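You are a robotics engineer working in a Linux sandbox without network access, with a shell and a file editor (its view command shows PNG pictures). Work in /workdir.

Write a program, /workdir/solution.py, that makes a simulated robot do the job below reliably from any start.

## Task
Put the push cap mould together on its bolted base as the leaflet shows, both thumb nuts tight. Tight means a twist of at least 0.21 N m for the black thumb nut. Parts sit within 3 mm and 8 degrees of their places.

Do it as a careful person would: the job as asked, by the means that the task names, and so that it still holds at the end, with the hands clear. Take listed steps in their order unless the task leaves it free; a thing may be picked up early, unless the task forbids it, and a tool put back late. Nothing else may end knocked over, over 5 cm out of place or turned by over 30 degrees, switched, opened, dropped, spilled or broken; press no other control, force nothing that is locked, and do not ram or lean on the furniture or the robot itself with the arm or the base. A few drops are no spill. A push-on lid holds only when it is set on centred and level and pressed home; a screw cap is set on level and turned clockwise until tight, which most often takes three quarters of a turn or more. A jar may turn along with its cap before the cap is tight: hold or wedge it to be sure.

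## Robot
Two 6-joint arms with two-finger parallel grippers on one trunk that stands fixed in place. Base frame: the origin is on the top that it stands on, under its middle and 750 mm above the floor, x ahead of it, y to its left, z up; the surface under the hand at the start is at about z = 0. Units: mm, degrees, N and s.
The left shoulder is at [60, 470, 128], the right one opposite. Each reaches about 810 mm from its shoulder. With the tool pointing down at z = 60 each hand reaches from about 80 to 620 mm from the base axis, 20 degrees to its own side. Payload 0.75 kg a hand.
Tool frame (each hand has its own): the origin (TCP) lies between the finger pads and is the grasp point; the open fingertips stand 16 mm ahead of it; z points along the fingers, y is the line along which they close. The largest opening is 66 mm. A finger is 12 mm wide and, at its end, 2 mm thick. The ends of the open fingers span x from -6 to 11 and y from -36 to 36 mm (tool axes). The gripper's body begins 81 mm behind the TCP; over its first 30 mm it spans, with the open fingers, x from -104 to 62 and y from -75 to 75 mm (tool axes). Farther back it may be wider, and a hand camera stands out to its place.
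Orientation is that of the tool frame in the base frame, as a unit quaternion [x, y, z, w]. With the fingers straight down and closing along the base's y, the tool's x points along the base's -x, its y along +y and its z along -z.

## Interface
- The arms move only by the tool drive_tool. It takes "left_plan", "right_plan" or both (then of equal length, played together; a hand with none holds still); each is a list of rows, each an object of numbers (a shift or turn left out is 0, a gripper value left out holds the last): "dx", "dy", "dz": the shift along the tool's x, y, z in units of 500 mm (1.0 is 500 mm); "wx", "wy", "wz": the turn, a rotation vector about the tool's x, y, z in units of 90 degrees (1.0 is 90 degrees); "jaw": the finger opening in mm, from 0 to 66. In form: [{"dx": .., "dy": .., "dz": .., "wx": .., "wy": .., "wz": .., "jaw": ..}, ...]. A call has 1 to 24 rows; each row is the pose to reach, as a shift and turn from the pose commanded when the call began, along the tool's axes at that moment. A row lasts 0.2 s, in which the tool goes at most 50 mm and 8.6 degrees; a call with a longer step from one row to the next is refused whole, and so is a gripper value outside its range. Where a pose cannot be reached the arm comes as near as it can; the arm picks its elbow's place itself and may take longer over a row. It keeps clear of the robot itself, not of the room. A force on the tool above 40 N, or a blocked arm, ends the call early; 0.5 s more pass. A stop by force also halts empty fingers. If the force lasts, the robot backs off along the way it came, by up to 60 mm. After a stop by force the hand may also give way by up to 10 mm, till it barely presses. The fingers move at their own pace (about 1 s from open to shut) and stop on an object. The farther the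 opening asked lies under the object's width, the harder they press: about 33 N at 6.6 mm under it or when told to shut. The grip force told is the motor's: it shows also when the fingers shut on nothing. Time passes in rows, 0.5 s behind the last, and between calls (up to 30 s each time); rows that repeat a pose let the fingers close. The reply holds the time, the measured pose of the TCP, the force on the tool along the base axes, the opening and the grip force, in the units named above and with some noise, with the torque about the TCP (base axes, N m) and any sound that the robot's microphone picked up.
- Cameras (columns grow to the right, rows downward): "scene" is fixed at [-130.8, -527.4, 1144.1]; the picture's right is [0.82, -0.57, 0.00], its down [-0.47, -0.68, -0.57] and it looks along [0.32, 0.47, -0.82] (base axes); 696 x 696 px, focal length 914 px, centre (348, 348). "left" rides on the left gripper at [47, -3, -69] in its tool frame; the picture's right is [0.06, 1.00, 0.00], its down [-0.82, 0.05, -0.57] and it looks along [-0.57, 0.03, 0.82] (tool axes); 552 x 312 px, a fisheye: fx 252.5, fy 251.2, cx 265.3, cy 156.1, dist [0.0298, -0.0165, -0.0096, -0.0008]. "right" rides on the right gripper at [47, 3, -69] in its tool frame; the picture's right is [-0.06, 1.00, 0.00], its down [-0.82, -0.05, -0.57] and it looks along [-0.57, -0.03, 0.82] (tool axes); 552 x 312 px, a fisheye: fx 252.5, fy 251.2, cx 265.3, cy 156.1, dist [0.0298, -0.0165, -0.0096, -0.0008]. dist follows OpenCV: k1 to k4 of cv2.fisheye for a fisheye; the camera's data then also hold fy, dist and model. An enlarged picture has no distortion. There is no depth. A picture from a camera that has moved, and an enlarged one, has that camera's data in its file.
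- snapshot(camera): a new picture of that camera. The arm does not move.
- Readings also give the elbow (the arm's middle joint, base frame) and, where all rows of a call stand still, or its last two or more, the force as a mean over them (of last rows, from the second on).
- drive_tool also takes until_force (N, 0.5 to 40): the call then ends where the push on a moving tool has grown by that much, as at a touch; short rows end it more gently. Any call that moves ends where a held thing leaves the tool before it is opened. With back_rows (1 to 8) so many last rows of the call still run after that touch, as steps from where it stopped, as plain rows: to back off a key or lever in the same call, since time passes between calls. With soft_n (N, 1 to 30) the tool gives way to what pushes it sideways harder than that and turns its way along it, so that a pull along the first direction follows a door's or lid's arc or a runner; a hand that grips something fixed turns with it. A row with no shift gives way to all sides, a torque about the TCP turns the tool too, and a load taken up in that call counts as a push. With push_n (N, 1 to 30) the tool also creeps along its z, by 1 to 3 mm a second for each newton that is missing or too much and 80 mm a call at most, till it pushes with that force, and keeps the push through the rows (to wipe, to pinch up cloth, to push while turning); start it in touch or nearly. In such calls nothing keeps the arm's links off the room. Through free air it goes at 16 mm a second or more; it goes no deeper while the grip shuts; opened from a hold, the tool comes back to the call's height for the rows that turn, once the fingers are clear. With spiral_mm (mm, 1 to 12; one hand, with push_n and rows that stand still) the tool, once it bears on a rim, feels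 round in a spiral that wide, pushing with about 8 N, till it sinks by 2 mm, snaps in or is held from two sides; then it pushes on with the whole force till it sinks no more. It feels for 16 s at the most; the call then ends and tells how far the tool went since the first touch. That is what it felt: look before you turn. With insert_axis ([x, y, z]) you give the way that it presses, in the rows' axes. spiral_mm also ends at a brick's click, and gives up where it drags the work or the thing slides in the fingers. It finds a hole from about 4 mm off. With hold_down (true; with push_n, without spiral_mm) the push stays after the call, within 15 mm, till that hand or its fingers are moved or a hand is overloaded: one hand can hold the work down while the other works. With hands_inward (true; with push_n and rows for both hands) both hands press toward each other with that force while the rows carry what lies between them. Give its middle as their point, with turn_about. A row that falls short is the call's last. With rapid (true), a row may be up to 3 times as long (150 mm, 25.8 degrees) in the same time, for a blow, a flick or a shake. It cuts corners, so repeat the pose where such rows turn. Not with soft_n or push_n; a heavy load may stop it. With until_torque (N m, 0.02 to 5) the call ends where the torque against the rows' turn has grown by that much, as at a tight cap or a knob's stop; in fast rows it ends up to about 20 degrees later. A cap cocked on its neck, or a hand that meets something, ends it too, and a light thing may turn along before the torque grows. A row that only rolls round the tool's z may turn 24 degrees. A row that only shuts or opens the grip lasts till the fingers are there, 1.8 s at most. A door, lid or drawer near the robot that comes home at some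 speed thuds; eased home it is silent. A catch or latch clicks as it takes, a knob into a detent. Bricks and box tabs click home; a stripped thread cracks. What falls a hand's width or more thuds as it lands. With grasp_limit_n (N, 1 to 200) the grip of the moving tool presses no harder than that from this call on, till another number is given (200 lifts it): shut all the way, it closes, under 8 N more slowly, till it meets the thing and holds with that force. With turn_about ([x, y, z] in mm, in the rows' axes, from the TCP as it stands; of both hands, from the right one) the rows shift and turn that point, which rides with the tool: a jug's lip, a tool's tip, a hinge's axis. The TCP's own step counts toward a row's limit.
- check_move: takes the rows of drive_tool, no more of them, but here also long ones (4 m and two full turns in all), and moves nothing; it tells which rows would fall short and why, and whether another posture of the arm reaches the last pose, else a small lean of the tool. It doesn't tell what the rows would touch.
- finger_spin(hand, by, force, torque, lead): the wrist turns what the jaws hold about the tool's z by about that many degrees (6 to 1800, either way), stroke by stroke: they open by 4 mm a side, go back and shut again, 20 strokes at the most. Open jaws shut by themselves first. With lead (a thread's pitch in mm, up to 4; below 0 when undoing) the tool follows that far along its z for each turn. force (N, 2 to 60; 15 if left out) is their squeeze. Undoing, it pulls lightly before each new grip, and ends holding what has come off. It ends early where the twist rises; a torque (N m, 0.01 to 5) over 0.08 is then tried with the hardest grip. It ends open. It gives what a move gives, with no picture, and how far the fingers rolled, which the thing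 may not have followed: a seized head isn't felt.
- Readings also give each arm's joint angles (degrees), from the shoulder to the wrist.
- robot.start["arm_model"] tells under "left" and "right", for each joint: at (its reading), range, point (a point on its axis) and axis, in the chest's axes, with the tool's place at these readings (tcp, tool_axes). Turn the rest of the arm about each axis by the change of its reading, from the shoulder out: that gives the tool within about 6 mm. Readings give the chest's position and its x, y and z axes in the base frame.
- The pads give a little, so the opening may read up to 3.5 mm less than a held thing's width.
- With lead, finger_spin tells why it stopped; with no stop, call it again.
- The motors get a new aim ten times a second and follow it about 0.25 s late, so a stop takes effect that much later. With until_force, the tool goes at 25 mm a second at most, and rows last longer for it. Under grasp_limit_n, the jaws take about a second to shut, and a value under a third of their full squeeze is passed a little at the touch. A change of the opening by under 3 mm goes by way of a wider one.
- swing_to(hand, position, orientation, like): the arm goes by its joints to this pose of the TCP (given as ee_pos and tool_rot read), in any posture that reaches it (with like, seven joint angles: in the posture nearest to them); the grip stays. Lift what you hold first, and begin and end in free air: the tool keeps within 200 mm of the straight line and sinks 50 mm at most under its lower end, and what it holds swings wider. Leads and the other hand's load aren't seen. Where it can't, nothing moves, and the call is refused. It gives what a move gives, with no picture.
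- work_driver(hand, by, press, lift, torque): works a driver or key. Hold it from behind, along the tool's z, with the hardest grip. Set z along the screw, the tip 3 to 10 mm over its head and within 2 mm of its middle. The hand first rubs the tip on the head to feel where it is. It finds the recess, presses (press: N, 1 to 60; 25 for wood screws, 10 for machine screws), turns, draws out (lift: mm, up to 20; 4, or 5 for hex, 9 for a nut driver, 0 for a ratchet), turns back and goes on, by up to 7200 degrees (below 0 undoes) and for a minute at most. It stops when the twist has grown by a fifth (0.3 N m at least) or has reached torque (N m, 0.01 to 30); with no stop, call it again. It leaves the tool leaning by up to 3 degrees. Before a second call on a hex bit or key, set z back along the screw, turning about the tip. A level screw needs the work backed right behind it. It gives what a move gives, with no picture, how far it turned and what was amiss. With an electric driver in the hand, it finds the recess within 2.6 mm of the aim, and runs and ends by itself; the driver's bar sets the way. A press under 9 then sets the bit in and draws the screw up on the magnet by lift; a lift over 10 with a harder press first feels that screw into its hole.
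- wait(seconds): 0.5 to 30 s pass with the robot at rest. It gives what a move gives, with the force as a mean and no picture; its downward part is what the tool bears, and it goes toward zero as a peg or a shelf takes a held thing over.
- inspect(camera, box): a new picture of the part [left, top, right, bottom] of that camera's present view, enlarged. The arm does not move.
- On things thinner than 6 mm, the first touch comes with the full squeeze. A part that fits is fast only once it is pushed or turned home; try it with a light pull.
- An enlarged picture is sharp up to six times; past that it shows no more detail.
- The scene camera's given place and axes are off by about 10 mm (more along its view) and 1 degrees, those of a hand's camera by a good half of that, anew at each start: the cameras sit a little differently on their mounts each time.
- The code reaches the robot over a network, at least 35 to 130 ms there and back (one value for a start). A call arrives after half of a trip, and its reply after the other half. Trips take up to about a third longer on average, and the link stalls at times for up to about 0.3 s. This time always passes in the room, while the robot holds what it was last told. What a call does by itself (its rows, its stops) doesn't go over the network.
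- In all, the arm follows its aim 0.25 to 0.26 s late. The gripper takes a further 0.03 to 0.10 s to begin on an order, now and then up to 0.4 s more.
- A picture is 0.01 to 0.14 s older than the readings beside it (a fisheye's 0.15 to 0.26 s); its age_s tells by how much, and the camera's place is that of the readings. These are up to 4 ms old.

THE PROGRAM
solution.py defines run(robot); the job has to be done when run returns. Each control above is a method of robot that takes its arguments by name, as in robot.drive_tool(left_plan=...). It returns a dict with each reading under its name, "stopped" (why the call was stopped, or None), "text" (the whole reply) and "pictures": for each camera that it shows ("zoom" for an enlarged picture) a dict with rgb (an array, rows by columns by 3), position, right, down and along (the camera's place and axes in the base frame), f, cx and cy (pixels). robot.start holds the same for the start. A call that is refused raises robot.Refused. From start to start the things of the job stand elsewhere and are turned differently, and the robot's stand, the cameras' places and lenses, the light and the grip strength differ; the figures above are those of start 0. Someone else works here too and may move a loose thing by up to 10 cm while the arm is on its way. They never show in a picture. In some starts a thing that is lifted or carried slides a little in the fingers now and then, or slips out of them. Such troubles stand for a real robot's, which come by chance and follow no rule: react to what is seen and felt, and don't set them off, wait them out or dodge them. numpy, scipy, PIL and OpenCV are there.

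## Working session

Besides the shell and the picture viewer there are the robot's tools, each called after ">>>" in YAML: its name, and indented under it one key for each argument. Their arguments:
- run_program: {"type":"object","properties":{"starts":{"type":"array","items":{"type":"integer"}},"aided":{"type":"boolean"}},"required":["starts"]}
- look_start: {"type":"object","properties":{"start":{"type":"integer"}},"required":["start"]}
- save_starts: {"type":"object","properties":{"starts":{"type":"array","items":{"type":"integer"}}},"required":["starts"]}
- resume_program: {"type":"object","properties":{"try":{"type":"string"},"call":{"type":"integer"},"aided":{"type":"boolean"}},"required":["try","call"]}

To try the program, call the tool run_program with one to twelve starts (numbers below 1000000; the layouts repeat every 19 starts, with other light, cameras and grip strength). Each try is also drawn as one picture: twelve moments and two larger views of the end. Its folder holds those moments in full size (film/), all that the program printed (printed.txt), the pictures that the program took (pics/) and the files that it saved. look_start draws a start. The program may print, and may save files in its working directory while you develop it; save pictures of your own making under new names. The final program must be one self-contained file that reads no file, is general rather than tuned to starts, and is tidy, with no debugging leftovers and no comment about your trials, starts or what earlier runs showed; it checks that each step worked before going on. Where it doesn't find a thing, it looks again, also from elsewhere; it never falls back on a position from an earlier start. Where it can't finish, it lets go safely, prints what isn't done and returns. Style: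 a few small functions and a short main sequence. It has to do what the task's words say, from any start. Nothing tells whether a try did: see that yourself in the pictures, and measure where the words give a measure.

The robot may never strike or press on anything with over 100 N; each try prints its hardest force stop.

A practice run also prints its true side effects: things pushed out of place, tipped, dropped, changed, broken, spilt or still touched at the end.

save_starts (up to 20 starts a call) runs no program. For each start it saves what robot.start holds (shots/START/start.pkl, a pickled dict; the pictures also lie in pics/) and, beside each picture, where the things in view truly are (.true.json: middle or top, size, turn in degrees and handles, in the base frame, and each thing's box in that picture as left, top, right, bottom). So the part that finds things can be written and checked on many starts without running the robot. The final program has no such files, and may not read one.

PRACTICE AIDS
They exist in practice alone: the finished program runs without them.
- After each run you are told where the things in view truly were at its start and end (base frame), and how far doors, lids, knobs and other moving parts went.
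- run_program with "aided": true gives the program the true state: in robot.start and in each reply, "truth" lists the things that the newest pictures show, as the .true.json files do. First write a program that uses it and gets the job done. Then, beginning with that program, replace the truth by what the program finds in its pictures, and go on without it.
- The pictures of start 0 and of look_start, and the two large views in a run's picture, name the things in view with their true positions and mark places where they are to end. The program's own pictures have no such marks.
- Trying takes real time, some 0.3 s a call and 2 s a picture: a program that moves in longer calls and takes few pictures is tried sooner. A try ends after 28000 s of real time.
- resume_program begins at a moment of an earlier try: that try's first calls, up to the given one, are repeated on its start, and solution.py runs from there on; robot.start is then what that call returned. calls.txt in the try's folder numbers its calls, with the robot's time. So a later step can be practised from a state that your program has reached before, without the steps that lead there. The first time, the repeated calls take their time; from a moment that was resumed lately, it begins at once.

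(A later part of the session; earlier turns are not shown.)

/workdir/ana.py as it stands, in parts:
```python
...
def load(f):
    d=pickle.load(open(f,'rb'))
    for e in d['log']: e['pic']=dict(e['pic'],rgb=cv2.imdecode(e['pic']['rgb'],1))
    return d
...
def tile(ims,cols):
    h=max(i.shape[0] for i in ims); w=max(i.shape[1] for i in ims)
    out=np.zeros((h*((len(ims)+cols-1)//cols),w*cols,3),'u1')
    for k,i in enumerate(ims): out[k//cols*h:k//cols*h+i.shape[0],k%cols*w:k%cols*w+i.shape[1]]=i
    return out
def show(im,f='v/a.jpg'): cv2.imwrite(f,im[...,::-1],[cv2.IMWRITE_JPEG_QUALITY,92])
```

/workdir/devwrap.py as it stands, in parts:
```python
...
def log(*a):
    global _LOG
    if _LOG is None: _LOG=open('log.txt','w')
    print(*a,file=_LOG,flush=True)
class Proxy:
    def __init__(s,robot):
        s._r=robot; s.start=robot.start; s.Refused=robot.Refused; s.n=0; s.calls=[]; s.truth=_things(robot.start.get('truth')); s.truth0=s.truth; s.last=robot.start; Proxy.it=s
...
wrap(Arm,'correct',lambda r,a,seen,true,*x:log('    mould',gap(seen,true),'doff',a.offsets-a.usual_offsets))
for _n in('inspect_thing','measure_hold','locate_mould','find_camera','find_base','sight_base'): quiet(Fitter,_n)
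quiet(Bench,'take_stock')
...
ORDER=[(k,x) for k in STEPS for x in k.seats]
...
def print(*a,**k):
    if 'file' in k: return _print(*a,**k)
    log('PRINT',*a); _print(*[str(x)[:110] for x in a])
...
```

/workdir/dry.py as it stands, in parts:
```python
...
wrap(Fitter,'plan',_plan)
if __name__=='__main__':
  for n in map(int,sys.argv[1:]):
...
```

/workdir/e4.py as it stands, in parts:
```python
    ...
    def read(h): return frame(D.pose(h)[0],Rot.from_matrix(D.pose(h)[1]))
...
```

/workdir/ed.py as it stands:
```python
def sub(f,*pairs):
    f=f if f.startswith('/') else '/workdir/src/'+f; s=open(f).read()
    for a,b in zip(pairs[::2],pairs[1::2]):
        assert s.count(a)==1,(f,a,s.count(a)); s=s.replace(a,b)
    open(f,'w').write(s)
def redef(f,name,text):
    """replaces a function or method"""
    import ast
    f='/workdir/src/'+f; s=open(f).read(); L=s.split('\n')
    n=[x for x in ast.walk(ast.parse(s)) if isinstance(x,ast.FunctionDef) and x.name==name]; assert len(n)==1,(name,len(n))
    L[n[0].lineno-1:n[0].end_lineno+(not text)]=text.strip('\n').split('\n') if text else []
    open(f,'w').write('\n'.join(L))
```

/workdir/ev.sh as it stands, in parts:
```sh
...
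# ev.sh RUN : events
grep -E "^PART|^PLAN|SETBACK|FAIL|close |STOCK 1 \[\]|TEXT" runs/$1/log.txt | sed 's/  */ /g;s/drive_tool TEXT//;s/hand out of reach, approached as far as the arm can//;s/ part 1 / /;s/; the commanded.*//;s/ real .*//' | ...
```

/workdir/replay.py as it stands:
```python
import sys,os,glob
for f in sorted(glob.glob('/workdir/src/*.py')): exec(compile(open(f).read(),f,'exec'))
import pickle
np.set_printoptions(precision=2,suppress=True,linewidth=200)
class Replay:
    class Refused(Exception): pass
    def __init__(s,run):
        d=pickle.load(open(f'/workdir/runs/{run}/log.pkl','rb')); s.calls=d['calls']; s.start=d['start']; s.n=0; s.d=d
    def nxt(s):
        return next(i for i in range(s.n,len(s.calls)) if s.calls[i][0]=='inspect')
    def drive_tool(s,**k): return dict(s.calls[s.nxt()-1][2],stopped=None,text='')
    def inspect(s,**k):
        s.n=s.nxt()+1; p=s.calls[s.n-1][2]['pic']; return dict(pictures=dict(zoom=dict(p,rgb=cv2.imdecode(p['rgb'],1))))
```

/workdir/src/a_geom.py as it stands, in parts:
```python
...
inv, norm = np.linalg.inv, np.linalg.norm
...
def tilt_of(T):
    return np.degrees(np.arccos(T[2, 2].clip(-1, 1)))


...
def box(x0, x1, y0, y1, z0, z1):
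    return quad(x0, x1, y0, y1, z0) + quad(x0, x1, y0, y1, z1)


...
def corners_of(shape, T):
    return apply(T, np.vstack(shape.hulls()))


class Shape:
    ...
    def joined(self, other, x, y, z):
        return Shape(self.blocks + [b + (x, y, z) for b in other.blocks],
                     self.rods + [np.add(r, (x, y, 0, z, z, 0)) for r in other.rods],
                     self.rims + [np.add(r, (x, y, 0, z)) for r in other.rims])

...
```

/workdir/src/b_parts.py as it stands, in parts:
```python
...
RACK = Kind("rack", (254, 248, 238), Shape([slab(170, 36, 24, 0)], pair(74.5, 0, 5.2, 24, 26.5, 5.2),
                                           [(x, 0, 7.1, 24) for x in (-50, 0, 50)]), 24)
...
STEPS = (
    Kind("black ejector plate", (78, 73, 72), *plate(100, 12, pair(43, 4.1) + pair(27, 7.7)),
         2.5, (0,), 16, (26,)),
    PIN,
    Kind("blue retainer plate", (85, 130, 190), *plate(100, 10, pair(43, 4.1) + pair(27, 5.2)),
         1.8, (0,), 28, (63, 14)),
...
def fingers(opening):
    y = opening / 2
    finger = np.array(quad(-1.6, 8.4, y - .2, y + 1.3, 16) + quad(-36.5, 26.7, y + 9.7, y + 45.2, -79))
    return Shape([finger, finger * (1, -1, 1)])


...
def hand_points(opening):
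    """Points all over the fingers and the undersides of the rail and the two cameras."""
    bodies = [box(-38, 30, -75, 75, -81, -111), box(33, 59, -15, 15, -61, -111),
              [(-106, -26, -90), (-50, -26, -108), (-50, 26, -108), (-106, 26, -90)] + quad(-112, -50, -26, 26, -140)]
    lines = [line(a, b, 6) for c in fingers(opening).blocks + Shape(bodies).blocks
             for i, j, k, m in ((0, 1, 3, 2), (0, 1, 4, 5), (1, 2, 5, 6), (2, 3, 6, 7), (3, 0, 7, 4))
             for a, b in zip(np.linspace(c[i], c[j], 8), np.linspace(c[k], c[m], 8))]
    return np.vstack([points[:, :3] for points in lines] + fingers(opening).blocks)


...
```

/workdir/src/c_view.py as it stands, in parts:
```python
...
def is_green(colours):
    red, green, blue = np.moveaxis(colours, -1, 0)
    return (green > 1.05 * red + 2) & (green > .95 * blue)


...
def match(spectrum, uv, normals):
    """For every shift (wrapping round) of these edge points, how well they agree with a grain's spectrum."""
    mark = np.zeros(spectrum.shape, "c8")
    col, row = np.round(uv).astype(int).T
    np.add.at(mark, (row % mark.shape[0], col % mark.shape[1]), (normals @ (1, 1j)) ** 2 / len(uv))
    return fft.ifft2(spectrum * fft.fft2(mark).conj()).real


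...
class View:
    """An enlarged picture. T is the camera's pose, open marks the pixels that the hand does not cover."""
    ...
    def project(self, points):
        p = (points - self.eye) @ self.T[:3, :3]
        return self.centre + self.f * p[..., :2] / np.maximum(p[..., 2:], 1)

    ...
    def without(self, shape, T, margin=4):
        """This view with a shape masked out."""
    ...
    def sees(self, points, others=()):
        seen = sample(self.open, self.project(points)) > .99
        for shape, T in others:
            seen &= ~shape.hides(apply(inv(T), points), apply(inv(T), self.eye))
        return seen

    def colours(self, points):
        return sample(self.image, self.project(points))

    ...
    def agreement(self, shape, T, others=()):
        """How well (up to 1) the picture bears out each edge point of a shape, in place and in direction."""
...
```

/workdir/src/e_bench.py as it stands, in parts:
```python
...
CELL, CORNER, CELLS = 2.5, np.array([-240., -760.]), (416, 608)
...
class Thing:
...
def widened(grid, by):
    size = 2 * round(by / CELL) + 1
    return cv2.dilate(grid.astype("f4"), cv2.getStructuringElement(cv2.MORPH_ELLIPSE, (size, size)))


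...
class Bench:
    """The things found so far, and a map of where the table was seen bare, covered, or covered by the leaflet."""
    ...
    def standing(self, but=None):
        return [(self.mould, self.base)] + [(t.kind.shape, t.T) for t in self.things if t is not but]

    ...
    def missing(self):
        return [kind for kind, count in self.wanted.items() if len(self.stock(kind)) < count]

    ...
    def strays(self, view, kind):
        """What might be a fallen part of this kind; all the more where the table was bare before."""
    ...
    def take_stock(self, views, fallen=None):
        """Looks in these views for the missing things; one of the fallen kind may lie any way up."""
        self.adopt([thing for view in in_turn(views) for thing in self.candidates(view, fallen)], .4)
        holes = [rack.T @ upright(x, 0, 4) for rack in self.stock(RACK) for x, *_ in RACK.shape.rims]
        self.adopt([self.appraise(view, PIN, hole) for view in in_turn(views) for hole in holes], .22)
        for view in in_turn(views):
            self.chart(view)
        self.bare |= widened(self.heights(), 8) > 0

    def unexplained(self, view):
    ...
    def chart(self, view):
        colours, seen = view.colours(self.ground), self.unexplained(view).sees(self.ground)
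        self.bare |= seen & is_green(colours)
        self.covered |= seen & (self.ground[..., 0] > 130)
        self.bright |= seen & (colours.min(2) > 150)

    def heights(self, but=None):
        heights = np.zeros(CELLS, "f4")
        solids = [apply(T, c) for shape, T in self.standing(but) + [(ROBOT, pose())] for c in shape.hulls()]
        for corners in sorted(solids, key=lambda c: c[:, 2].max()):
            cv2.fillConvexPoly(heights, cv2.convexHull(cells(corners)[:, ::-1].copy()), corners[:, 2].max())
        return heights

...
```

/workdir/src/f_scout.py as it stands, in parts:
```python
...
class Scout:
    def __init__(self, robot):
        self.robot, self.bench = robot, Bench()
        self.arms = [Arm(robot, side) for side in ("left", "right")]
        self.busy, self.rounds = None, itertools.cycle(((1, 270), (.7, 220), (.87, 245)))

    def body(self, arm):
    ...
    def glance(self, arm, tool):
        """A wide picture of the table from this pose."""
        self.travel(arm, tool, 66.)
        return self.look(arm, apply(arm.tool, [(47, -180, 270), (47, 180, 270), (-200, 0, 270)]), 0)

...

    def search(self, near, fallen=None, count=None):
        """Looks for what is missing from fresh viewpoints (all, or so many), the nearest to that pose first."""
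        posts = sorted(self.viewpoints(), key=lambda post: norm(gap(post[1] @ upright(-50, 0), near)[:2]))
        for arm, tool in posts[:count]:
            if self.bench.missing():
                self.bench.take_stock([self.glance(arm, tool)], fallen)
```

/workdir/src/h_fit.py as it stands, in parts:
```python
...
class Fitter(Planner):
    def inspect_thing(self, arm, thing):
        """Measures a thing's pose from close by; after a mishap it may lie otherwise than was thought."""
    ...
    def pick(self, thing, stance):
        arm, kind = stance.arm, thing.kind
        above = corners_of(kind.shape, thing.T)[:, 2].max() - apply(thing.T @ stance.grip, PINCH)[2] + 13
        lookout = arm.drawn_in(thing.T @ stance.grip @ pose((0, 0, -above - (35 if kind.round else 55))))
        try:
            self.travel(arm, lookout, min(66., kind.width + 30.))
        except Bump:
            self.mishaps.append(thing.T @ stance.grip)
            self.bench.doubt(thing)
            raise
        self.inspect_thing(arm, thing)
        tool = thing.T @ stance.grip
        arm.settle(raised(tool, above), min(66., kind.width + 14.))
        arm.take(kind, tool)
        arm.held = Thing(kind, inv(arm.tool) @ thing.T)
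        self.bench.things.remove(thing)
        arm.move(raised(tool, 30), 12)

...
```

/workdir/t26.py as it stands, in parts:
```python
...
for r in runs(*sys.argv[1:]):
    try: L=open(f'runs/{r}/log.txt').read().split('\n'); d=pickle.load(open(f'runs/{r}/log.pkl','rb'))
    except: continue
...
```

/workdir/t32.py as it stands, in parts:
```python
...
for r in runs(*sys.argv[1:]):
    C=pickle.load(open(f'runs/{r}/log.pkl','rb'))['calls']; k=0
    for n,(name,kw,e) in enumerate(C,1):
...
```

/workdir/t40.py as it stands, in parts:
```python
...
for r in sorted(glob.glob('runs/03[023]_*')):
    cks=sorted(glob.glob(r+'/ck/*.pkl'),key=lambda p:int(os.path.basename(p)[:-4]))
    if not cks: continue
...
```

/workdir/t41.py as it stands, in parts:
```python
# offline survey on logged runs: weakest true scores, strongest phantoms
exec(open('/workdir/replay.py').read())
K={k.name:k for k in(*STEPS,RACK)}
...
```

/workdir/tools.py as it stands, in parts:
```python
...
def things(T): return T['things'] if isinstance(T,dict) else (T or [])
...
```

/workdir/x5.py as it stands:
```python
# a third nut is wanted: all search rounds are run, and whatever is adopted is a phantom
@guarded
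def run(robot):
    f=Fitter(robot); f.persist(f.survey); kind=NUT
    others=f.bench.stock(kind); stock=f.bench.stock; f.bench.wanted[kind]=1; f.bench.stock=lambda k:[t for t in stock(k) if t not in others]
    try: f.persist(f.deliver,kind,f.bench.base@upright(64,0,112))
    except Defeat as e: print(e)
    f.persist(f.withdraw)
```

```bash
cd /workdir && cat > t42.py <<'E'
# the views in which phantoms were adopted
import re
exec(open('/workdir/replay.py').read())
from ana import tile,show
ims=[]
for r in sys.argv[1:]:
    d=pickle.load(open(f'runs/{r}/log.pkl','rb')); n=None
    for l in open(f'runs/{r}/log.txt'):
        m=re.match(r'  #(\d+) look',l)
        if m: n=int(m[1])
        m=re.match(r'STOCK 1 \[\] .* \[ *(\S+) +(\S+)\] t(\d+) (\S+);',l)
        if m:
            c=[c for c in d['cases'] if c['n']==n and c['tag']=='survey'][0]; p=d['calls'][n-1][2]['pic']; v=View(dict(p,rgb=cv2.imdecode(p['rgb'],1)),c['tool']@c['mount'])
            uv=v.project(np.array([float(m[1]),float(m[2]),14])); im=v.rgb.copy(); cv2.circle(im,tuple(int(x) for x in uv),22,(255,0,255),2); cv2.putText(im,f'{r[9:]} #{n} {m[4]}',(5,28),0,1,(255,255,0),2); ims.append(cv2.resize(im,(300,300),interpolation=cv2.INTER_AREA))
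show(tile(ims,5))
E
python3 t42.py 034_start11 034_start18 034_start9
```

```text
(no output)
```

View /workdir/v/a.jpg

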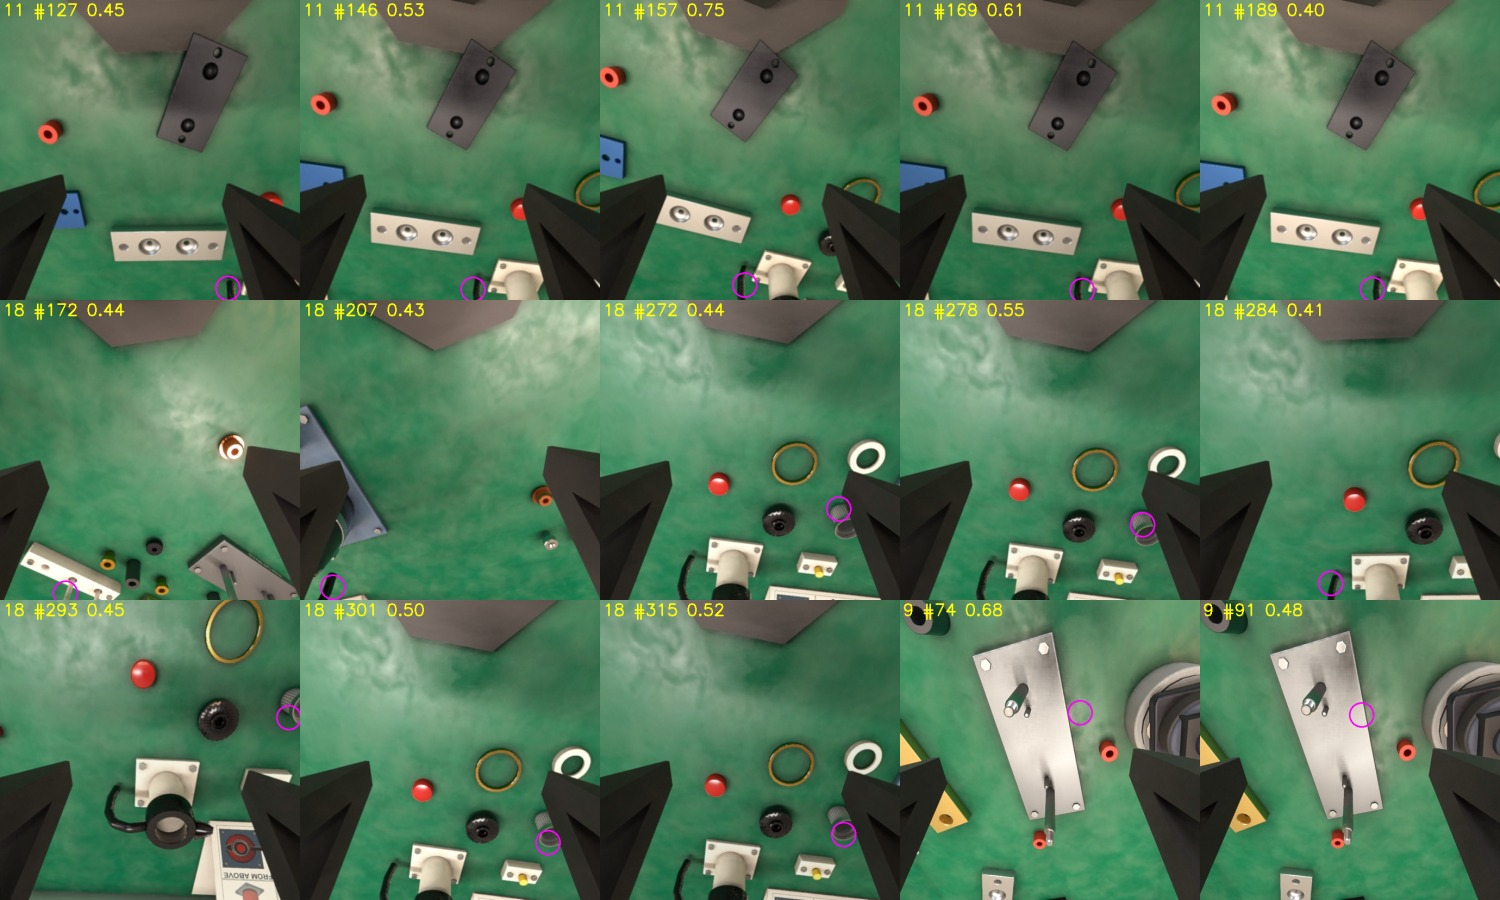

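```bash
cd /workdir && grep -c "STOCK 1 \[\]" runs/0[23]*/log.txt | grep -v ":0" | tr '\n' ' '; cat > t43.py <<'E'
# re-scores what was adopted in search views: features of true strays and phantoms
import re,time
exec(open('/workdir/replay.py').read())
K={k.name:k for k in(*STEPS,RACK)}; ORDER=[(k,x) for k in STEPS for x in k.seats]
def bench(r,n):
    ck=max((p for p in glob.glob(r+'/ck/*.pkl') if int(os.path.basename(p)[:-4])<=n),key=lambda p:int(os.path.basename(p)[:-4]),default=None)
    b=Bench()
    if not ck:
        if not os.path.exists(r+'/b.pkl'):
            V=[]
            for c in [c for c in d['cases'] if c['tag']=='survey'][:22]:
                V.append(view(c)); b.base=c['base']
            b.take_stock(V); pickle.dump(dict(base=b.base,things=[(t.kind.name,t.T,t.score) for t in b.things],maps=np.packbits([b.bare,b.covered,b.bright]),next=(STEPS[0].name,0)),open(r+'/b.pkl','wb'))
        ck=r+'/b.pkl'
    e=pickle.load(open(ck,'rb')); b.base=e['base']; b.things=[Thing(K[n],T,s) for n,T,s in e['things']]
    b.bare,b.covered,b.bright=np.unpackbits(e['maps']).reshape(3,*CELLS).astype(bool)
    for k,x in ORDER[:[(k.name,x) for k,x in ORDER].index(e['next'])]: b.mould=b.mould.joined(k.shape,x,0,k.level); b.wanted[k]-=1
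    return b
def view(c):
    p=d['calls'][c['n']-1][2]['pic']; return View(dict(p,rgb=cv2.imdecode(p['rgb'],1)),c['tool']@c['mount']).without(fingers(66),c['tool'])
def events(pat):
    global d
    for r in sorted(glob.glob('runs/'+pat)):
        if not os.path.exists(r+'/log.pkl') or 'STOCK 1 []' not in open(r+'/log.txt').read(): continue
        d=pickle.load(open(r+'/log.pkl','rb')); plans=[]
        for l in open(r+'/log.txt'):
            m=re.match(r'  #(\d+) look',l)
            if m: n=int(m[1])
            if l.startswith('PART'): plans=[]
            m=re.match(r'PLAN .* \[ *(\S+) +(\S+) +(\S+)\]',l)
            if m: plans.append(np.array([float(m[1]),float(m[2])]))
            m=re.match(r'STOCK 1 \[\] (.*) \[ *(\S+) +(\S+)\] t(\d+) (\S+);',l)
            if m:
                kind=[k for k in STEPS if k.name.endswith(m[1])][0]; c=[c for c in d['cases'] if c['n']==n and c['tag']=='survey'][0]
                b=bench(r,n); b.things=[t for t in b.things if not(t.kind is kind and any(norm(t.T[:2,3]-p)<5 for p in plans))]
                yield r,n,kind,np.array([float(m[2]),float(m[3])]),int(m[4]),float(m[5]),b,view(c)
if __name__=='__main__':
  for r,n,kind,at,tilt,s,b,v in events(sys.argv[1]):
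    if not kind.round: continue
    t0=time.time(); S=[t for t in b.strays(v,kind) if norm(t.T[:2,3]-at)<30]
    if not S: print(r[5:],n,kind.name,'none',s); continue
    t=max(S,key=lambda t:t.score); O=b.standing(); P=corners_of(kind.shape,t.T); mid=P.mean(0)
    print(r[5:],n,kind.name[-9:],'t%d %.2f'%(tilt,s),'| t%.0f %.2f'%(tilt_of(t.T),t.score),'seen %.2f %.2f'%(v.sees(P,O).mean(),v.sees(mid+1.6*(P-mid),O).mean()),'green %.2f'%is_green(v.colours(mid+.8*(P-mid))).mean(),'n',len(v.agreement(kind.shape,t.T,O)),'%.0fs'%(time.time()-t0),flush=True)
E
(python3 t43.py '034_*' > /tmp/a.txt 2>&1 &  python3 t43.py '03[0-3]_*' > /tmp/b.txt 2>&1; wait); cat /tmp/a.txt /tmp/b.txt
```

```text
runs/026_start28/log.txt:1 runs/027_start12/log.txt:4 runs/027_start23/log.txt:1 runs/027_start28/log.txt:1 runs/027_start34/log.txt:1 runs/027_start35/log.txt:3 runs/027_start37/log.txt:2 runs/028_start29/log.txt:4 runs/028_start31/log.txt:3 runs/028_start32/log.txt:6 runs/029_start19/log.txt:4 runs/029_start23/log.txt:4 runs/029_start31/log.txt:4 runs/030_start39/log.txt:1 runs/030_start40/log.txt:1 runs/030_start41/log.txt:1 runs/030_start43/log.txt:1 runs/030_start44/log.txt:1 runs/030_start45/log.txt:2 runs/030_start49/log.txt:2 runs/030_start51/log.txt:2 runs/030_start55/log.txt:3 runs/031_start0/log.txt:3 runs/031_start13/log.txt:5 runs/031_start16/log.txt:3 runs/031_start9/log.txt:3 runs/032_start62/log.txt:2 runs/032_start66/log.txt:1 runs/032_start69/log.txt:1 runs/032_start70/log.txt:2 runs/032_start72/log.txt:1 runs/033_start108/log.txt:1 runs/033_start75/log.txt:1 runs/033_start78/log.txt:1 runs/033_start79/log.txt:1 runs/033_start82/log.txt:1 runs/033_start83/log.txt:3 runs/033_start87/log.txt:1 runs/033_start90/log.txt:1 runs/034_start11/log.txt:5 runs/034_start18/log.txt:8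 runs/034_start9/log.txt:2 034_start11 127 thumb nut t90 0.45 | t90 0.42 seen 0.98 0.68 green 0.75 n 69 2s
034_start11 146 thumb nut t90 0.53 | t90 0.54 seen 0.96 0.79 green 0.89 n 70 2s
034_start11 157 thumb nut t90 0.75 | t90 0.78 seen 1.00 1.00 green 0.50 n 60 4s
034_start11 169 thumb nut t90 0.61 | t90 0.57 seen 0.96 0.80 green 0.55 n 63 2s
034_start11 189 thumb nut t90 0.40 | t90 0.52 seen 0.96 0.79 green 0.89 n 67 2s
034_start18 172 thumb nut t90 0.44 | t90 0.45 seen 0.20 0.20 green 0.30 n 13 2s
034_start18 207 thumb nut t90 0.43 | t90 0.44 seen 1.00 0.95 green 0.77 n 60 2s
034_start18 272 thumb nut t90 0.44 | t90 0.44 seen 0.68 0.61 green 0.20 n 63 8s
034_start18 278 thumb nut t90 0.55 | t90 0.42 seen 0.79 0.68 green 0.46 n 49 7s
034_start18 284 thumb nut t90 0.41 | t90 0.41 seen 1.00 0.93 green 0.93 n 71 6s
034_start18 293 thumb nut t90 0.45 | t0 0.41 seen 0.75 0.66 green 0.36 n 50 7s
034_start18 301 thumb nut t90 0.50 | t90 0.47 seen 0.80 0.73 green 0.00 n 48 8s
034_start18 315 thumb nut t90 0.52 | t90 0.38 seen 0.88 0.73 green 0.02 n 52 7s
034_start9 74 thumb nut t90 0.68 | t90 0.69 seen 1.00 0.84 green 0.75 n 103 1s
034_start9 91 thumb nut t90 0.48 | t90 0.49 seen 0.84 0.84 green 0.79 n 72 1s
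030_start40 231 ey spacer t0 0.80 | t0 0.43 seen 1.00 1.00 green 0.47 n 111 3s
030_start41 376 pper core t0 0.90 | t0 0.90 seen 1.00 1.00 green 0.00 n 133 3s
030_start43 413 uide bush t80 0.52 | t80 0.51 seen 1.00 1.00 green 0.17 n 104 1s
030_start44 494 prue bush t90 0.43 | t90 0.42 seen 1.00 1.00 green 0.67 n 108 6s
030_start45 270 ey spacer t0 0.89 | t0 0.89 seen 1.00 1.00 green 0.40 n 115 2s
030_start45 581 thumb nut t0 0.43 | t0 0.73 seen 1.00 1.00 green 0.45 n 65 1s
030_start49 491 uide bush t0 0.88 | t0 0.86 seen 1.00 1.00 green 0.17 n 81 2s
030_start51 234 ed buffer t0 1.00 | t0 0.99 seen 1.00 1.00 green 0.00 n 79 9s
030_start51 439 uide bush t0 0.86 | t0 0.86 seen 1.00 1.00 green 0.08 n 83 1s
030_start55 237 ey spacer t0 0.81 | t0 0.34 seen 1.00 1.00 green 0.57 n 105 4s
030_start55 346 pper core t107 0.71 | t107 0.70 seen 1.00 0.92 green 0.21 n 95 3s
030_start55 676 thumb nut t0 0.81 | t0 0.81 seen 0.98 0.82 green 0.39 n 58 3s
031_start0 108 thumb nut t180 0.74 | t180 0.74 seen 1.00 0.96 green 0.00 n 112 3s
031_start0 227 ey spacer t90 0.61 | t90 0.62 seen 1.00 1.00 green 0.20 n 105 4s
031_start0 270 ed buffer t90 0.73 | t90 0.73 seen 1.00 1.00 green 0.00 n 82 1s
031_start13 109 thumb nut t180 0.84 | t180 0.84 seen 1.00 1.00 green 0.00 n 112 1s
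031_start13 217 pper core t0 0.47 | t180 0.54 seen 0.87 0.87 green 0.00 n 70 5s
031_start13 281 ey spacer t90 0.57 | t90 0.58 seen 1.00 1.00 green 0.23 n 124 4s
031_start13 325 ed buffer t90 0.81 | t90 0.81 seen 1.00 1.00 green 0.00 n 86 2s
031_start13 367 ector pin t92 0.58 | t92 0.60 seen 1.00 1.00 green 0.60 n 78 1s
031_start16 112 thumb nut t180 0.94 | t180 0.52 seen 0.62 0.82 green 0.07 n 68 3s
031_start16 233 ed buffer t90 0.79 | t90 0.77 seen 1.00 0.79 green 0.00 n 55 4s
031_start16 278 ector pin t92 0.66 | t92 0.66 seen 1.00 1.00 green 0.50 n 91 3s
031_start9 111 thumb nut t180 0.83 | t180 0.83 seen 1.00 1.00 green 0.00 n 111 1s
031_start9 225 ey spacer t90 0.87 | t90 0.86 seen 1.00 1.00 green 0.47 n 74 3s
031_start9 268 ector pin t92 0.48 | t92 0.38 seen 0.85 1.00 green 0.82 n 74 2s
032_start62 248 ey spacer t0 0.94 | t0 0.94 seen 1.00 1.00 green 0.40 n 115 2s
032_start66 235 ey spacer t90 0.76 | t90 0.75 seen 0.70 0.50 green 0.43 n 94 2s
032_start70 427 uide bush t0 0.65 | t180 0.79 seen 1.00 1.00 green 0.15 n 133 1s
032_start70 561 prue bush t0 0.61 | t0 0.61 seen 1.00 1.00 green 0.15 n 106 2s
032_start72 206 ed buffer t0 0.96 | t0 0.97 seen 1.00 1.00 green 0.00 n 77 1s
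033_start75 421 uide bush t80 0.46 | t81 0.49 seen 1.00 1.00 green 0.13 n 106 1s
033_start78 183 ed buffer t0 1.01 | t0 1.00 seen 1.00 1.00 green 0.00 n 78 1s
033_start82 267 ey spacer t0 0.79 | t0 0.47 seen 1.00 1.00 green 0.37 n 114 2s
033_start83 455 uide bush t0 0.56 | t0 0.56 seen 1.00 1.00 green 0.12 n 80 2s
033_start83 588 thumb nut t90 0.51 | t90 0.52 seen 0.96 0.88 green 0.20 n 83 5s
033_start87 289 ey spacer t0 0.84 | t0 0.83 seen 1.00 1.00 green 0.37 n 116 1s
033_start90 526 prue bush t0 0.66 | t0 0.66 seen 1.00 1.00 green 0.08 n 116 2s
```

```bash
cd /workdir && mkdir -p bak/src034 && cp src/*.py bak/src034/ && python3 - <<'E'
from ed import *
import ast
s=open('src/h_fit.py').read(); n=[x for x in ast.walk(ast.parse(s)) if isinstance(x,ast.FunctionDef) and x.name=='inspect_thing'][0]
body='\n'.join(s.split('\n')[n.lineno-1:n.end_lineno])
redef('h_fit.py','inspect_thing','')
sub('g_plan.py','''    def __init__(self, robot):
        super().__init__(robot)
        self.mishaps = []

''','')
sub('e_bench.py','''            self.chart(view)
        self.bare |= widened(self.heights(), 8) > 0
''','''            self.chart(view)
        return self.things[known:]
''','''        """Looks in these views for the missing things; one of the fallen kind may lie any way up."""
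''','''        """Looks in these views for the missing things and returns them; a fallen one may lie any way up."""
        known = len(self.things)
''')
sub('f_scout.py','self.robot, self.bench = robot, Bench()','self.robot, self.bench, self.mishaps = robot, Bench(), []',
'''    def search(self, near''',body+'''

    def search(self, near''',
'''            if self.bench.missing():
                self.bench.take_stock([self.glance(arm, tool)], fallen)
''','''            if not self.bench.missing():
                break
            for thing in self.bench.take_stock([self.glance(arm, tool)], fallen):
                with contextlib.suppress(Setback):
                    self.inspect_thing(arm, thing)
        self.bench.bare |= widened(self.bench.heights(), 8) > 0
''')
sub('h_fit.py','        except Bump:\n','        except Setback:\n')
sub('b_parts.py','''    """Points all over the fingers and the undersides of the rail and the two cameras."""
    bodies = [box(-38, 30, -75, 75, -81, -111), box(33, 59, -15, 15, -61, -111),
''','''    """Points all over the fingers, their rail, the wrist and the two cameras."""
    bodies = [box(-38, 30, -75, 75, -81, -111), box(-28, 28, -28, 28, -140, -225), box(33, 59, -15, 15, -61, -111),
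''')
E
python3 - <<'E'
import re
s=open('/workdir/devwrap.py').read()
print('Fitter.inspect_thing=_inspect' in s)
E
cat dry.py | head -40; ./build.sh x5.py
```

```text
True
import sys,os,json,glob
for f in sorted(glob.glob('/workdir/src/*.py'))+['/workdir/devwrap.py']: exec(compile(open(f).read(),f,'exec'))
print=_print
os.makedirs('/tmp/dry',exist_ok=True); os.chdir('/tmp/dry')
def layout(s):
    T={}
    for f in glob.glob(f'/workdir/shots/{s}/pics/*.true.json'):
        for t in _things(json.load(open(f))): T[tuple(t['centre'])]=t
    return list(T.values())
OFF={4:(-100,0),5:(-50,0),9:(-150,-50),11:(0,50),13:(0,50),16:(-50,-50),18:(0,-100)}
class Fake:
    class Refused(Exception): pass
    def __init__(s,n):
        s.start=pickle.load(open(f'/workdir/shots/{n}/start.pkl','rb')); s.start['truth']=layout(n); s.r={k:v for k,v in s.start.items() if k!='pictures'}; s.r['text']=''
        s.a={h:Arm(s,h) for h in('left','right')}
    def drive_tool(s,**kw):
        for h,a in s.a.items():
            if h+'_plan' not in kw: continue
            A=a.aim; assert len(kw[h+'_plan'])<=24
            for row in kw[h+'_plan']:
                x=np.array([row.get(k,0) for k in("dx","dy","dz","wx","wy","wz")]); T=A@pose(x[:3]*500,x[3:]*90); g=gap(T,a.aim)
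                assert norm(g[:3])<50 and norm(g[3:])<(8.6 if 'dx' in row else 24),g
                a.aim=T; q=a.joints(T)
                if norm(a.wrist(T))>600 or abs(q[5])>174 or q[4]>126: print('LIMIT',q,norm(a.wrist(T)))
                c=q-a.lead(q)*1.2; a.read=np.clip(a.read,c-a.slack*1.2,c+a.slack*1.2); s.r['time_s']+=.2
                if 'jaw' in row: s.r[h+'_opening']=row['jaw'] or Fake.width-2
            T=a.place(a.read); s.r[h+'_ee_pos']=(T[:3,3]+np.random.randn(3)*.1).round(1); s.r[h+'_tool_rot']=Rotation.from_matrix(T[:3,:3]).as_quat().round(3)
        s.r['time_s']+=.6; return dict(s.r)
    def check_move(s,**k): return dict(s.r,text="")
    def inspect(s,camera,box):
        assert 0<=box[0]<box[2]<=552 and 0<=box[1]<box[3]<=312; log('box',box)
        return dict(pictures=dict(zoom=dict(rgb=np.zeros((20,20,3),'u1'),f=400,cx=10,cy=10)))
View.fit=lambda v,s,g,*a,**k:(g,1,np.eye(6)); View.slide=lambda v,s,T,*a:T; View.proof=lambda *a:1; View.agreement=lambda *a:np.ones(9)
wrap(Fitter,'pick',before=lambda f,t,s:setattr(Fake,'width',t.kind.width))
def _plan(r,f,t,*a): print(t.kind.name.split()[-1][:3],r[0].arm.side[0]+'%d'%round(np.degrees(np.arcsin(r[0].grip[2,0]))),'%.1f'%r[0].cost,'>'*bool(r[1]),end='; ')
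wrap(Fitter,'plan',_plan)
if __name__=='__main__':
  for n in map(int,sys.argv[1:]):
    P=Proxy(Fake(n)); f=Fitter(P); o=np.array(OFF.get(n,(0,0))); b=f.bench; print('\nS',n,end=' ')
    f.park(f.arms[1]); [f.glance(*p) for p in f.viewpoints()]; f.calibrate(upright(*(o+(305,50)),0,90))
ok 1538
```

>>> run_program:
  starts: [11,18,9,7]
  aided: true

```text
start 11: the program ran to its end; ended at 519 s after 246 calls; force stops 2, the hardest at 53 N; side effects: none; picture: runs/035_start11/film.png
truly, at the start (base frame, mm): black ejector plate middle [205.0, 507.0, 6.0], turned 159.0 degrees; blue retainer plate middle [341.0, 312.0, 5.0], turned 91.0 degrees; silver core plate middle [399.0, 478.0, 8.0], turned -90.0 degrees; gold cavity plate middle [465.0, 116.0, 10.0], turned -82.0 degrees; ejector pin middle [480.0, -100.0, 39.0], turned -90.0 degrees; red buffer middle [99.0, 301.0, 11.0], turned -174.0 degrees; grey spacer middle [348.0, -45.0, 22.0], turned 122.0 degrees; copper core middle [292.0, -269.0, 11.0], turned -95.0 degrees; brass guide bush middle [395.0, 46.0, 13.0], turned -66.0 degrees; ejector pin middle [480.0, -150.0, 39.0], turned -90.0 degrees; red buffer middle [233.0, 349.0, 11.0], turned -157.0 degrees; grey spacer middle [630.0, -185.0, 22.0], turned -125.0 degrees; copper core middle [210.0, -73.0, 11.0], turned 148.0 degrees; brass guide bush middle [190.0, 70.0, 13.0], turned 35.0 degrees; steel sprue bush middle [154.0, -178.0, 16.0], turned -23.0 degrees; black thumb nut middle [358.0, -185.0, 8.0], turned -178.0 degrees
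truly, at the end (base frame, mm): black ejector plate middle [205.0, 507.0, 6.0], turned 159.0 degrees; blue retainer plate middle [341.0, 312.0, 5.0], turned 91.0 degrees; silver core plate middle [399.0, 478.0, 8.0], turned -90.0 degrees; gold cavity plate middle [465.0, 116.0, 10.0], turned -82.0 degrees; ejector pin middle [480.0, -100.0, 39.0], turned -90.0 degrees; red buffer middle [99.0, 301.0, 11.0], turned -174.0 degrees; grey spacer middle [348.0, -45.0, 22.0], turned 122.0 degrees; copper core middle [292.0, -269.0, 11.0], turned -95.0 degrees; brass guide bush middle [395.0, 46.0, 13.0], turned -66.0 degrees; ejector pin middle [480.0, -150.0, 39.0], turned -90.0 degrees; red buffer middle [233.0, 349.0, 11.0], turned -157.0 degrees; grey spacer middle [630.0, -185.0, 22.0], turned -125.0 degrees; copper core middle [210.0, -73.0, 11.0], turned 148.0 degrees; brass guide bush middle [190.0, 70.0, 13.0], turned 35.0 degrees; steel sprue bush middle [154.0, -178.0, 16.0], turned -23.0 degrees; black thumb nut middle [358.0, -185.0, 8.0], turned -178.0 degrees
the black thumb nut is not where it was

start 18: the program ran to its end; ended at 1487 s after 587 calls; force stops 1, the hardest at 44 N; side effects: tj collar tipped; tj collar was pushed out of place; picture: runs/035_start18/film.png
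truly, at the start (base frame, mm): black ejector plate middle [104.0, -73.0, 6.0], turned 179.0 degrees; blue retainer plate middle [337.0, 135.0, 5.0], turned -78.0 degrees; silver core plate middle [464.0, 121.0, 8.0], turned -95.0 degrees; gold cavity plate middle [482.0, -79.0, 10.0], turned -91.0 degrees; ejector pin middle [480.0, -250.0, 39.0], turned -90.0 degrees; red buffer middle [189.0, 182.0, 11.0], turned -91.0 degrees; grey spacer middle [405.0, -227.0, 22.0], turned 80.0 degrees; copper core middle [386.0, -425.0, 11.0], turned 123.0 degrees; brass guide bush middle [407.0, -163.0, 13.0], turned 26.0 degrees; ejector pin middle [480.0, -300.0, 39.0], turned -90.0 degrees; red buffer middle [411.0, 265.0, 11.0], turned -99.0 degrees; grey spacer middle [382.0, -53.0, 22.0], turned 4.0 degrees; copper core middle [158.0, -255.0, 11.0], turned 59.0 degrees; brass guide bush middle [410.0, -274.0, 13.0], turned -1.0 degrees; steel sprue bush middle [468.0, -428.0, 16.0], turned 111.0 degrees; black thumb nut middle [212.0, -38.0, 8.0], turned -16.0 degrees
truly, at the end (base frame, mm): black ejector plate middle [104.0, -73.0, 6.0], turned 179.0 degrees; blue retainer plate middle [337.0, 135.0, 5.0], turned -78.0 degrees; silver core plate middle [464.0, 121.0, 8.0], turned -95.0 degrees; gold cavity plate middle [482.0, -79.0, 10.0], turned -91.0 degrees; ejector pin middle [480.0, -250.0, 39.0], turned -90.0 degrees; red buffer middle [189.0, 182.0, 11.0], turned -91.0 degrees; grey spacer middle [405.0, -227.0, 22.0], turned 80.0 degrees; copper core middle [386.0, -425.0, 11.0], turned 123.0 degrees; brass guide bush middle [407.0, -163.0, 13.0], turned 26.0 degrees; ejector pin middle [480.0, -300.0, 39.0], turned -90.0 degrees; red buffer middle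 [411.0, 265.0, 11.0], turned -99.0 degrees; grey spacer middle [382.0, -53.0, 22.0], turned 4.0 degrees; copper core middle [158.0, -255.0, 11.0], turned 59.0 degrees; brass guide bush middle [410.0, -274.0, 13.0], turned -1.0 degrees; steel sprue bush middle [468.0, -428.0, 16.0], turned 111.0 degrees; black thumb nut middle [212.0, -38.0, 8.0], turned -16.0 degrees
stopped in row 14 (left hand): the force on the tool passed its limit at 44 N (the readings are from after the

start 9: the program ran to its end; ended at 1184 s after 481 calls; force stops 0; side effects: none; picture: runs/035_start9/film.png
truly, at the start (base frame, mm): black ejector plate middle [208.0, 360.0, 6.0], turned 92.0 degrees; blue retainer plate middle [-56.0, 242.0, 5.0], turned 18.0 degrees; silver core plate middle [311.0, 283.0, 8.0], turned -111.0 degrees; gold cavity plate middle [324.0, 11.0, 10.0], turned 101.0 degrees; ejector pin middle [330.0, -200.0, 39.0], turned -90.0 degrees; red buffer middle [73.0, 27.0, 11.0], turned -96.0 degrees; grey spacer middle [13.0, -200.0, 22.0], turned -10.0 degrees; copper core middle [104.0, -334.0, 11.0], turned 58.0 degrees; brass guide bush middle [227.0, -381.0, 13.0], turned 47.0 degrees; ejector pin middle [330.0, -250.0, 39.0], turned -90.0 degrees; red buffer middle [191.0, 147.0, 11.0], turned 132.0 degrees; grey spacer middle [221.0, -141.0, 22.0], turned -164.0 degrees; copper core middle [63.0, -272.0, 11.0], turned 83.0 degrees; brass guide bush middle [164.0, -189.0, 13.0], turned -176.0 degrees; steel sprue bush middle [231.0, -264.0, 16.0], turned -58.0 degrees; black thumb nut middle [170.0, -347.0, 8.0], turned -12.0 degrees
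truly, at the end (base frame, mm): black ejector plate middle [208.0, 360.0, 6.0], turned 92.0 degrees; blue retainer plate middle [-56.0, 242.0, 5.0], turned 18.0 degrees; silver core plate middle [311.0, 283.0, 8.0], turned -111.0 degrees; gold cavity plate middle [324.0, 11.0, 10.0], turned 101.0 degrees; ejector pin middle [330.0, -200.0, 39.0], turned -90.0 degrees; red buffer middle [73.0, 27.0, 11.0], turned -96.0 degrees; grey spacer middle [13.0, -200.0, 22.0], turned -10.0 degrees; copper core middle [104.0, -334.0, 11.0], turned 58.0 degrees; brass guide bush middle [227.0, -381.0, 13.0], turned 47.0 degrees; ejector pin middle [330.0, -250.0, 39.0], turned -90.0 degrees; red buffer middle [191.0, 147.0, 11.0], turned 132.0 degrees; grey spacer middle [221.0, -141.0, 22.0], turned -164.0 degrees; copper core middle [63.0, -272.0, 11.0], turned 83.0 degrees; brass guide bush middle [164.0, -189.0, 13.0], turned -176.0 degrees; steel sprue bush middle [231.0, -264.0, 16.0], turned -58.0 degrees; black thumb nut middle [170.0, -347.0, 8.0], turned -12.0 degrees
a black thumb nut was not found

start 7: the program ran to its end; ended at 1608 s after 640 calls; force stops 0; side effects: none; picture: runs/035_start7/film.png
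truly, at the start (base frame, mm): black ejector plate middle [151.0, 218.0, 6.0], turned 154.0 degrees; blue retainer plate middle [219.0, 382.0, 5.0], turned -148.0 degrees; silver core plate middle [439.0, 265.0, 8.0], turned 90.0 degrees; gold cavity plate middle [464.0, 11.0, 10.0], turned -82.0 degrees; ejector pin middle [480.0, -150.0, 39.0], turned -90.0 degrees; red buffer middle [470.0, 380.0, 11.0], turned 30.0 degrees; grey spacer middle [192.0, 41.0, 22.0], turned -179.0 degrees; copper core middle [222.0, -21.0, 11.0], turned 93.0 degrees; brass guide bush middle [207.0, -101.0, 13.0], turned -93.0 degrees; ejector pin middle [480.0, -200.0, 39.0], turned -90.0 degrees; red buffer middle [545.0, 313.0, 11.0], turned 21.0 degrees; grey spacer middle [458.0, -357.0, 22.0], turned 25.0 degrees; copper core middle [325.0, -168.0, 11.0], turned 91.0 degrees; brass guide bush middle [341.0, -271.0, 13.0], turned -56.0 degrees; steel sprue bush middle [394.0, -201.0, 16.0], turned 39.0 degrees; black thumb nut middle [368.0, 96.0, 8.0], turned -88.0 degrees
truly, at the end (base frame, mm): black ejector plate middle [151.0, 218.0, 6.0], turned 154.0 degrees; blue retainer plate middle [219.0, 382.0, 5.0], turned -148.0 degrees; silver core plate middle [439.0, 265.0, 8.0], turned 90.0 degrees; gold cavity plate middle [464.0, 11.0, 10.0], turned -82.0 degrees; ejector pin middle [480.0, -150.0, 39.0], turned -90.0 degrees; red buffer middle [470.0, 380.0, 11.0], turned 30.0 degrees; grey spacer middle [192.0, 41.0, 22.0], turned -179.0 degrees; copper core middle [222.0, -21.0, 11.0], turned 93.0 degrees; brass guide bush middle [207.0, -101.0, 13.0], turned -93.0 degrees; ejector pin middle [475.0, -197.0, 39.0], turned -90.0 degrees; red buffer middle [545.0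, 313.0, 11.0], turned 21.0 degrees; grey spacer middle [458.0, -357.0, 22.0], turned 25.0 degrees; copper core middle [325.0, -168.0, 11.0], turned 91.0 degrees; brass guide bush middle [341.0, -271.0, 13.0], turned -56.0 degrees; steel sprue bush middle [394.0, -201.0, 16.0], turned 39.0 degrees; black thumb nut middle [368.0, 96.0, 8.0], turned -88.0 degrees
a black thumb nut was not found
```

```bash
cd /workdir; for s in 11 18 9 7; do echo == $s; grep -E "close|PLAN|SETBACK.*force" runs/035_start$s/log.txt | sed 's/ d \[.*//; s/black thumb nut//; s/: the force.*//' | tr -s ' ' | tr '\n' ';' | cut -c1-1500; echo; done
```

```text
== 11
 close 0.51 [377.4 285.5 13.9] t90;PLAN [377. 285. 14.] tilt 90 left c10.5 lean-56; close 0.05 [377.4 285.5 13.9] t90; close 0.54 [528.1 579.3 13.7] t90;PLAN [528. 579. 14.] tilt 90 left c26.9 lean40;SETBACK #115 part 1 stopped in row 12 (left hand); close 0.21 [469.7 778.8 13.9] t90; close 0.51 [ 540.8 -655.1 13.9] t91;PLAN [ 541. -655. 14.] tilt 91 right c27.3 lean41; close 0.00 [ 540.8 -655.1 13.9] t91; close 0.47 [ 554.2 -660.3 13.9] t91;PLAN [ 554. -660. 14.] tilt 91 right c27.4 lean41; close 0.00 [ 554.2 -660.3 13.9] t91;SETBACK #197 part 1 stopped in row 1 (right hand); close 0.10 [ 514.8 -662.8 13.9] t90; close 0.46 [ 552.3 -659.4 13.9] t91;PLAN [ 552. -659. 14.] tilt 91 right c27.4 lean41; close 0.00 [ 552.3 -659.4 13.9] t91; close 0.49 [ 540.9 -654.3 13.7] t91;PLAN [ 541. -654. 14.] tilt 91 right c27.2 lean41; close 0.00 [ 540.9 -654.3 13.7] t91;

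== 18
 close 0.06 [ 513.5 -809.6 15. ] t180; close 0.42 [494.9 430.1 14.2] t90;PLAN [495. 430. 14.] tilt 90 left c13.7 lean105; close 0.01 [494.9 430.1 14.2] t90; close 0.38 [526.3 567.8 14. ] t90;PLAN [526. 568. 14.] tilt 90 left c24.8 lean40; close 0.03 [526.3 567.8 14. ] t90; close 0.17 [368.6 670.4 13.9] t90; close 0.31 [484.6 460.3 13.3] t90;PLAN [485. 460. 13.] tilt 90 left c1.5 lean-48; close 0.00 [484.6 460.3 13.3] t90; close 0.20 [332.2 639.7 13.9] t90; close 0.13 [483.7 426. 13.9] t90; close 0.36 [526.7 568.4 14. ] t90;PLAN [527. 568. 14.] tilt 90 left c24.2 lean36; close 0.03 [526.7 568.4 14. ] t90; close 0.23 [497.2 462. 13.9] t90; close 0.47 [532.5 427.9 14.5] t89;PLAN [532. 428. 15.] tilt 89 left c1.8 lean39; close 0.01 [532.5 427.9 14.5] t89; close 0.40 [379.6 669.4 13.8] t90;PLAN [380. 669. 14.] tilt 90 left c13.9 lean90; close 0.03 [379.6 669.4 13.8] t90; close 0.39 [379. 670.4 13.7] t90;PLAN [379. 670. 14.] tilt 90 left c14.4 lean75; close 0.02 [379. 670.4 13.7] t90; close 0.37 [379.4 669.4 13.7] t90;PLAN [379. 669. 14.] tilt 90 left c14.3 lean75; close 0.01 [379.4 669.4 13.7] t90; close 0.03 [355.4 658.5 13.9] t90; close 0.40 [379.2 669.1 13.8] t90;PLAN [379. 669. 14.] tilt 90 left c14.3 lean75; close 0.02 [379.2 669.1 13.8] t90; close 0.07 [355.2 658.5 13.9] t90; close 0.32 [367.5 676.7 14. ] t90;PLAN [368. 677. 14.] tilt 90 left c13.9 lean75; close 0.06 [367.5 676.7 14. ] t90; close 0.53 [508.9 427.7 13.8] t89;PLAN [509. 428. 14.] tilt 89 left c1.9 lean39; clos

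== 9
 close 0.35 [155.1 122.3 14. ] t90;PLAN [155. 122. 14.] tilt 90 left c23.9 lean-48; close -0.00 [155.1 122.3 14. ] t90; close 0.56 [181. 105. 13.8] t90;PLAN [181. 105. 14.] tilt 90 left c29.1 lean75; close 0.06 [181. 105. 13.8] t90; close 0.55 [-44.1 291.8 13.9] t89;PLAN [-44. 292. 14.] tilt 89 left c2.2 lean-47; close 0.00 [-44.1 291.8 13.9] t89; close 0.67 [-53.2 289.1 13.9] t90;PLAN [-53. 289. 14.] tilt 90 left c2.4 lean-48; close 0.03 [-53.2 289.1 13.9] t90; close 0.38 [ 4.1 267.4 13.9] t90;PLAN [ 4. 267. 14.] tilt 90 left c2.6 lean-48; close 0.02 [ 4.1 267.4 13.9] t90; close 0.28 [249.6 343.6 13.9] t90; close 0.53 [230.2 332.7 14. ] t90;PLAN [230. 333. 14.] tilt 90 left c5.5 lean-52; close 0.06 [230.2 332.7 14. ] t90; close 0.23 [342.2 471.9 13.9] t90;

== 7
 close 0.41 [ 517.3 -141.7 14.1] t90;PLAN [ 517. -142. 14.] tilt 90 right c25.0 lean40; close 0.03 [ 517.3 -141.7 14.1] t90; close 0.11 [ 528.1 -181.7 13.9] t90; close 0.10 [ 515.9 -173.2 13.9] t90; close 0.33 [597.1 593.2 13.9] t90;PLAN [597. 593. 14.] tilt 90 left c27.7 lean40; close 0.00 [597.1 593.2 13.9] t90; close 0.07 [492. 561.5 13.9] t90; close 0.30 [386.7 763.4 14.2] t90;PLAN [387. 763. 14.] tilt 90 left c5.5 lean-52; close 0.01 [386.7 763.4 14.2] t90; close 0.34 [394.3 770.4 13.9] t90;PLAN [394. 770. 14.] tilt 90 left c7.2 lean-56; close 0.02 [394.3 770.4 13.9] t90; close 0.31 [380.8 760.3 14.2] t90;PLAN [381. 760. 14.] tilt 90 left c4.7 lean-52; close 0.00 [380.8 760.3 14.2] t90; close 0.15 [398.1 772.1 13.9] t90; close 0.30 [386.4 764.4 14.1] t90;PLAN [386. 764. 14.] tilt 90 left c5.4 lean-56; close 0.00 [386.4 764.4 14.1] t90; close 0.32 [555.5 534.3 13.3] t90;PLAN [556. 534. 13.] tilt 90 left c1.9 lean40; close 0.00 [555.5 534.3 13.3] t90; close 0.41 [558.2 535.7 12.9] t90;PLAN [558. 536. 13.]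 tilt 90 left c1.9 lean40; close 0.00 [558.2 535.7 12.9] t90; close 0.03 [565.2 565.6 13.9] t90; close 0.09 [ 480.4 -721. 13.9] t90; close 0.39 [547.7 534.5 12.3] t89;PLAN [548. 534. 12.] tilt 89 left c1.9 lean39; close 0.01 [547.7 534.5 12.3] t89; close 0.46 [556.6 535.1 12. ] t89;PLAN [557. 535. 12.] tilt 89 left c1.9 lean39; close 0.01 [556.6 535.1 12. ] t89; close 0.42 [558.2 535.6 12.9] t89;PLAN [558. 536. 13.] tilt 89 left c1.9 lean39; close 0.00 [558.2 535.6 12.9] t
```

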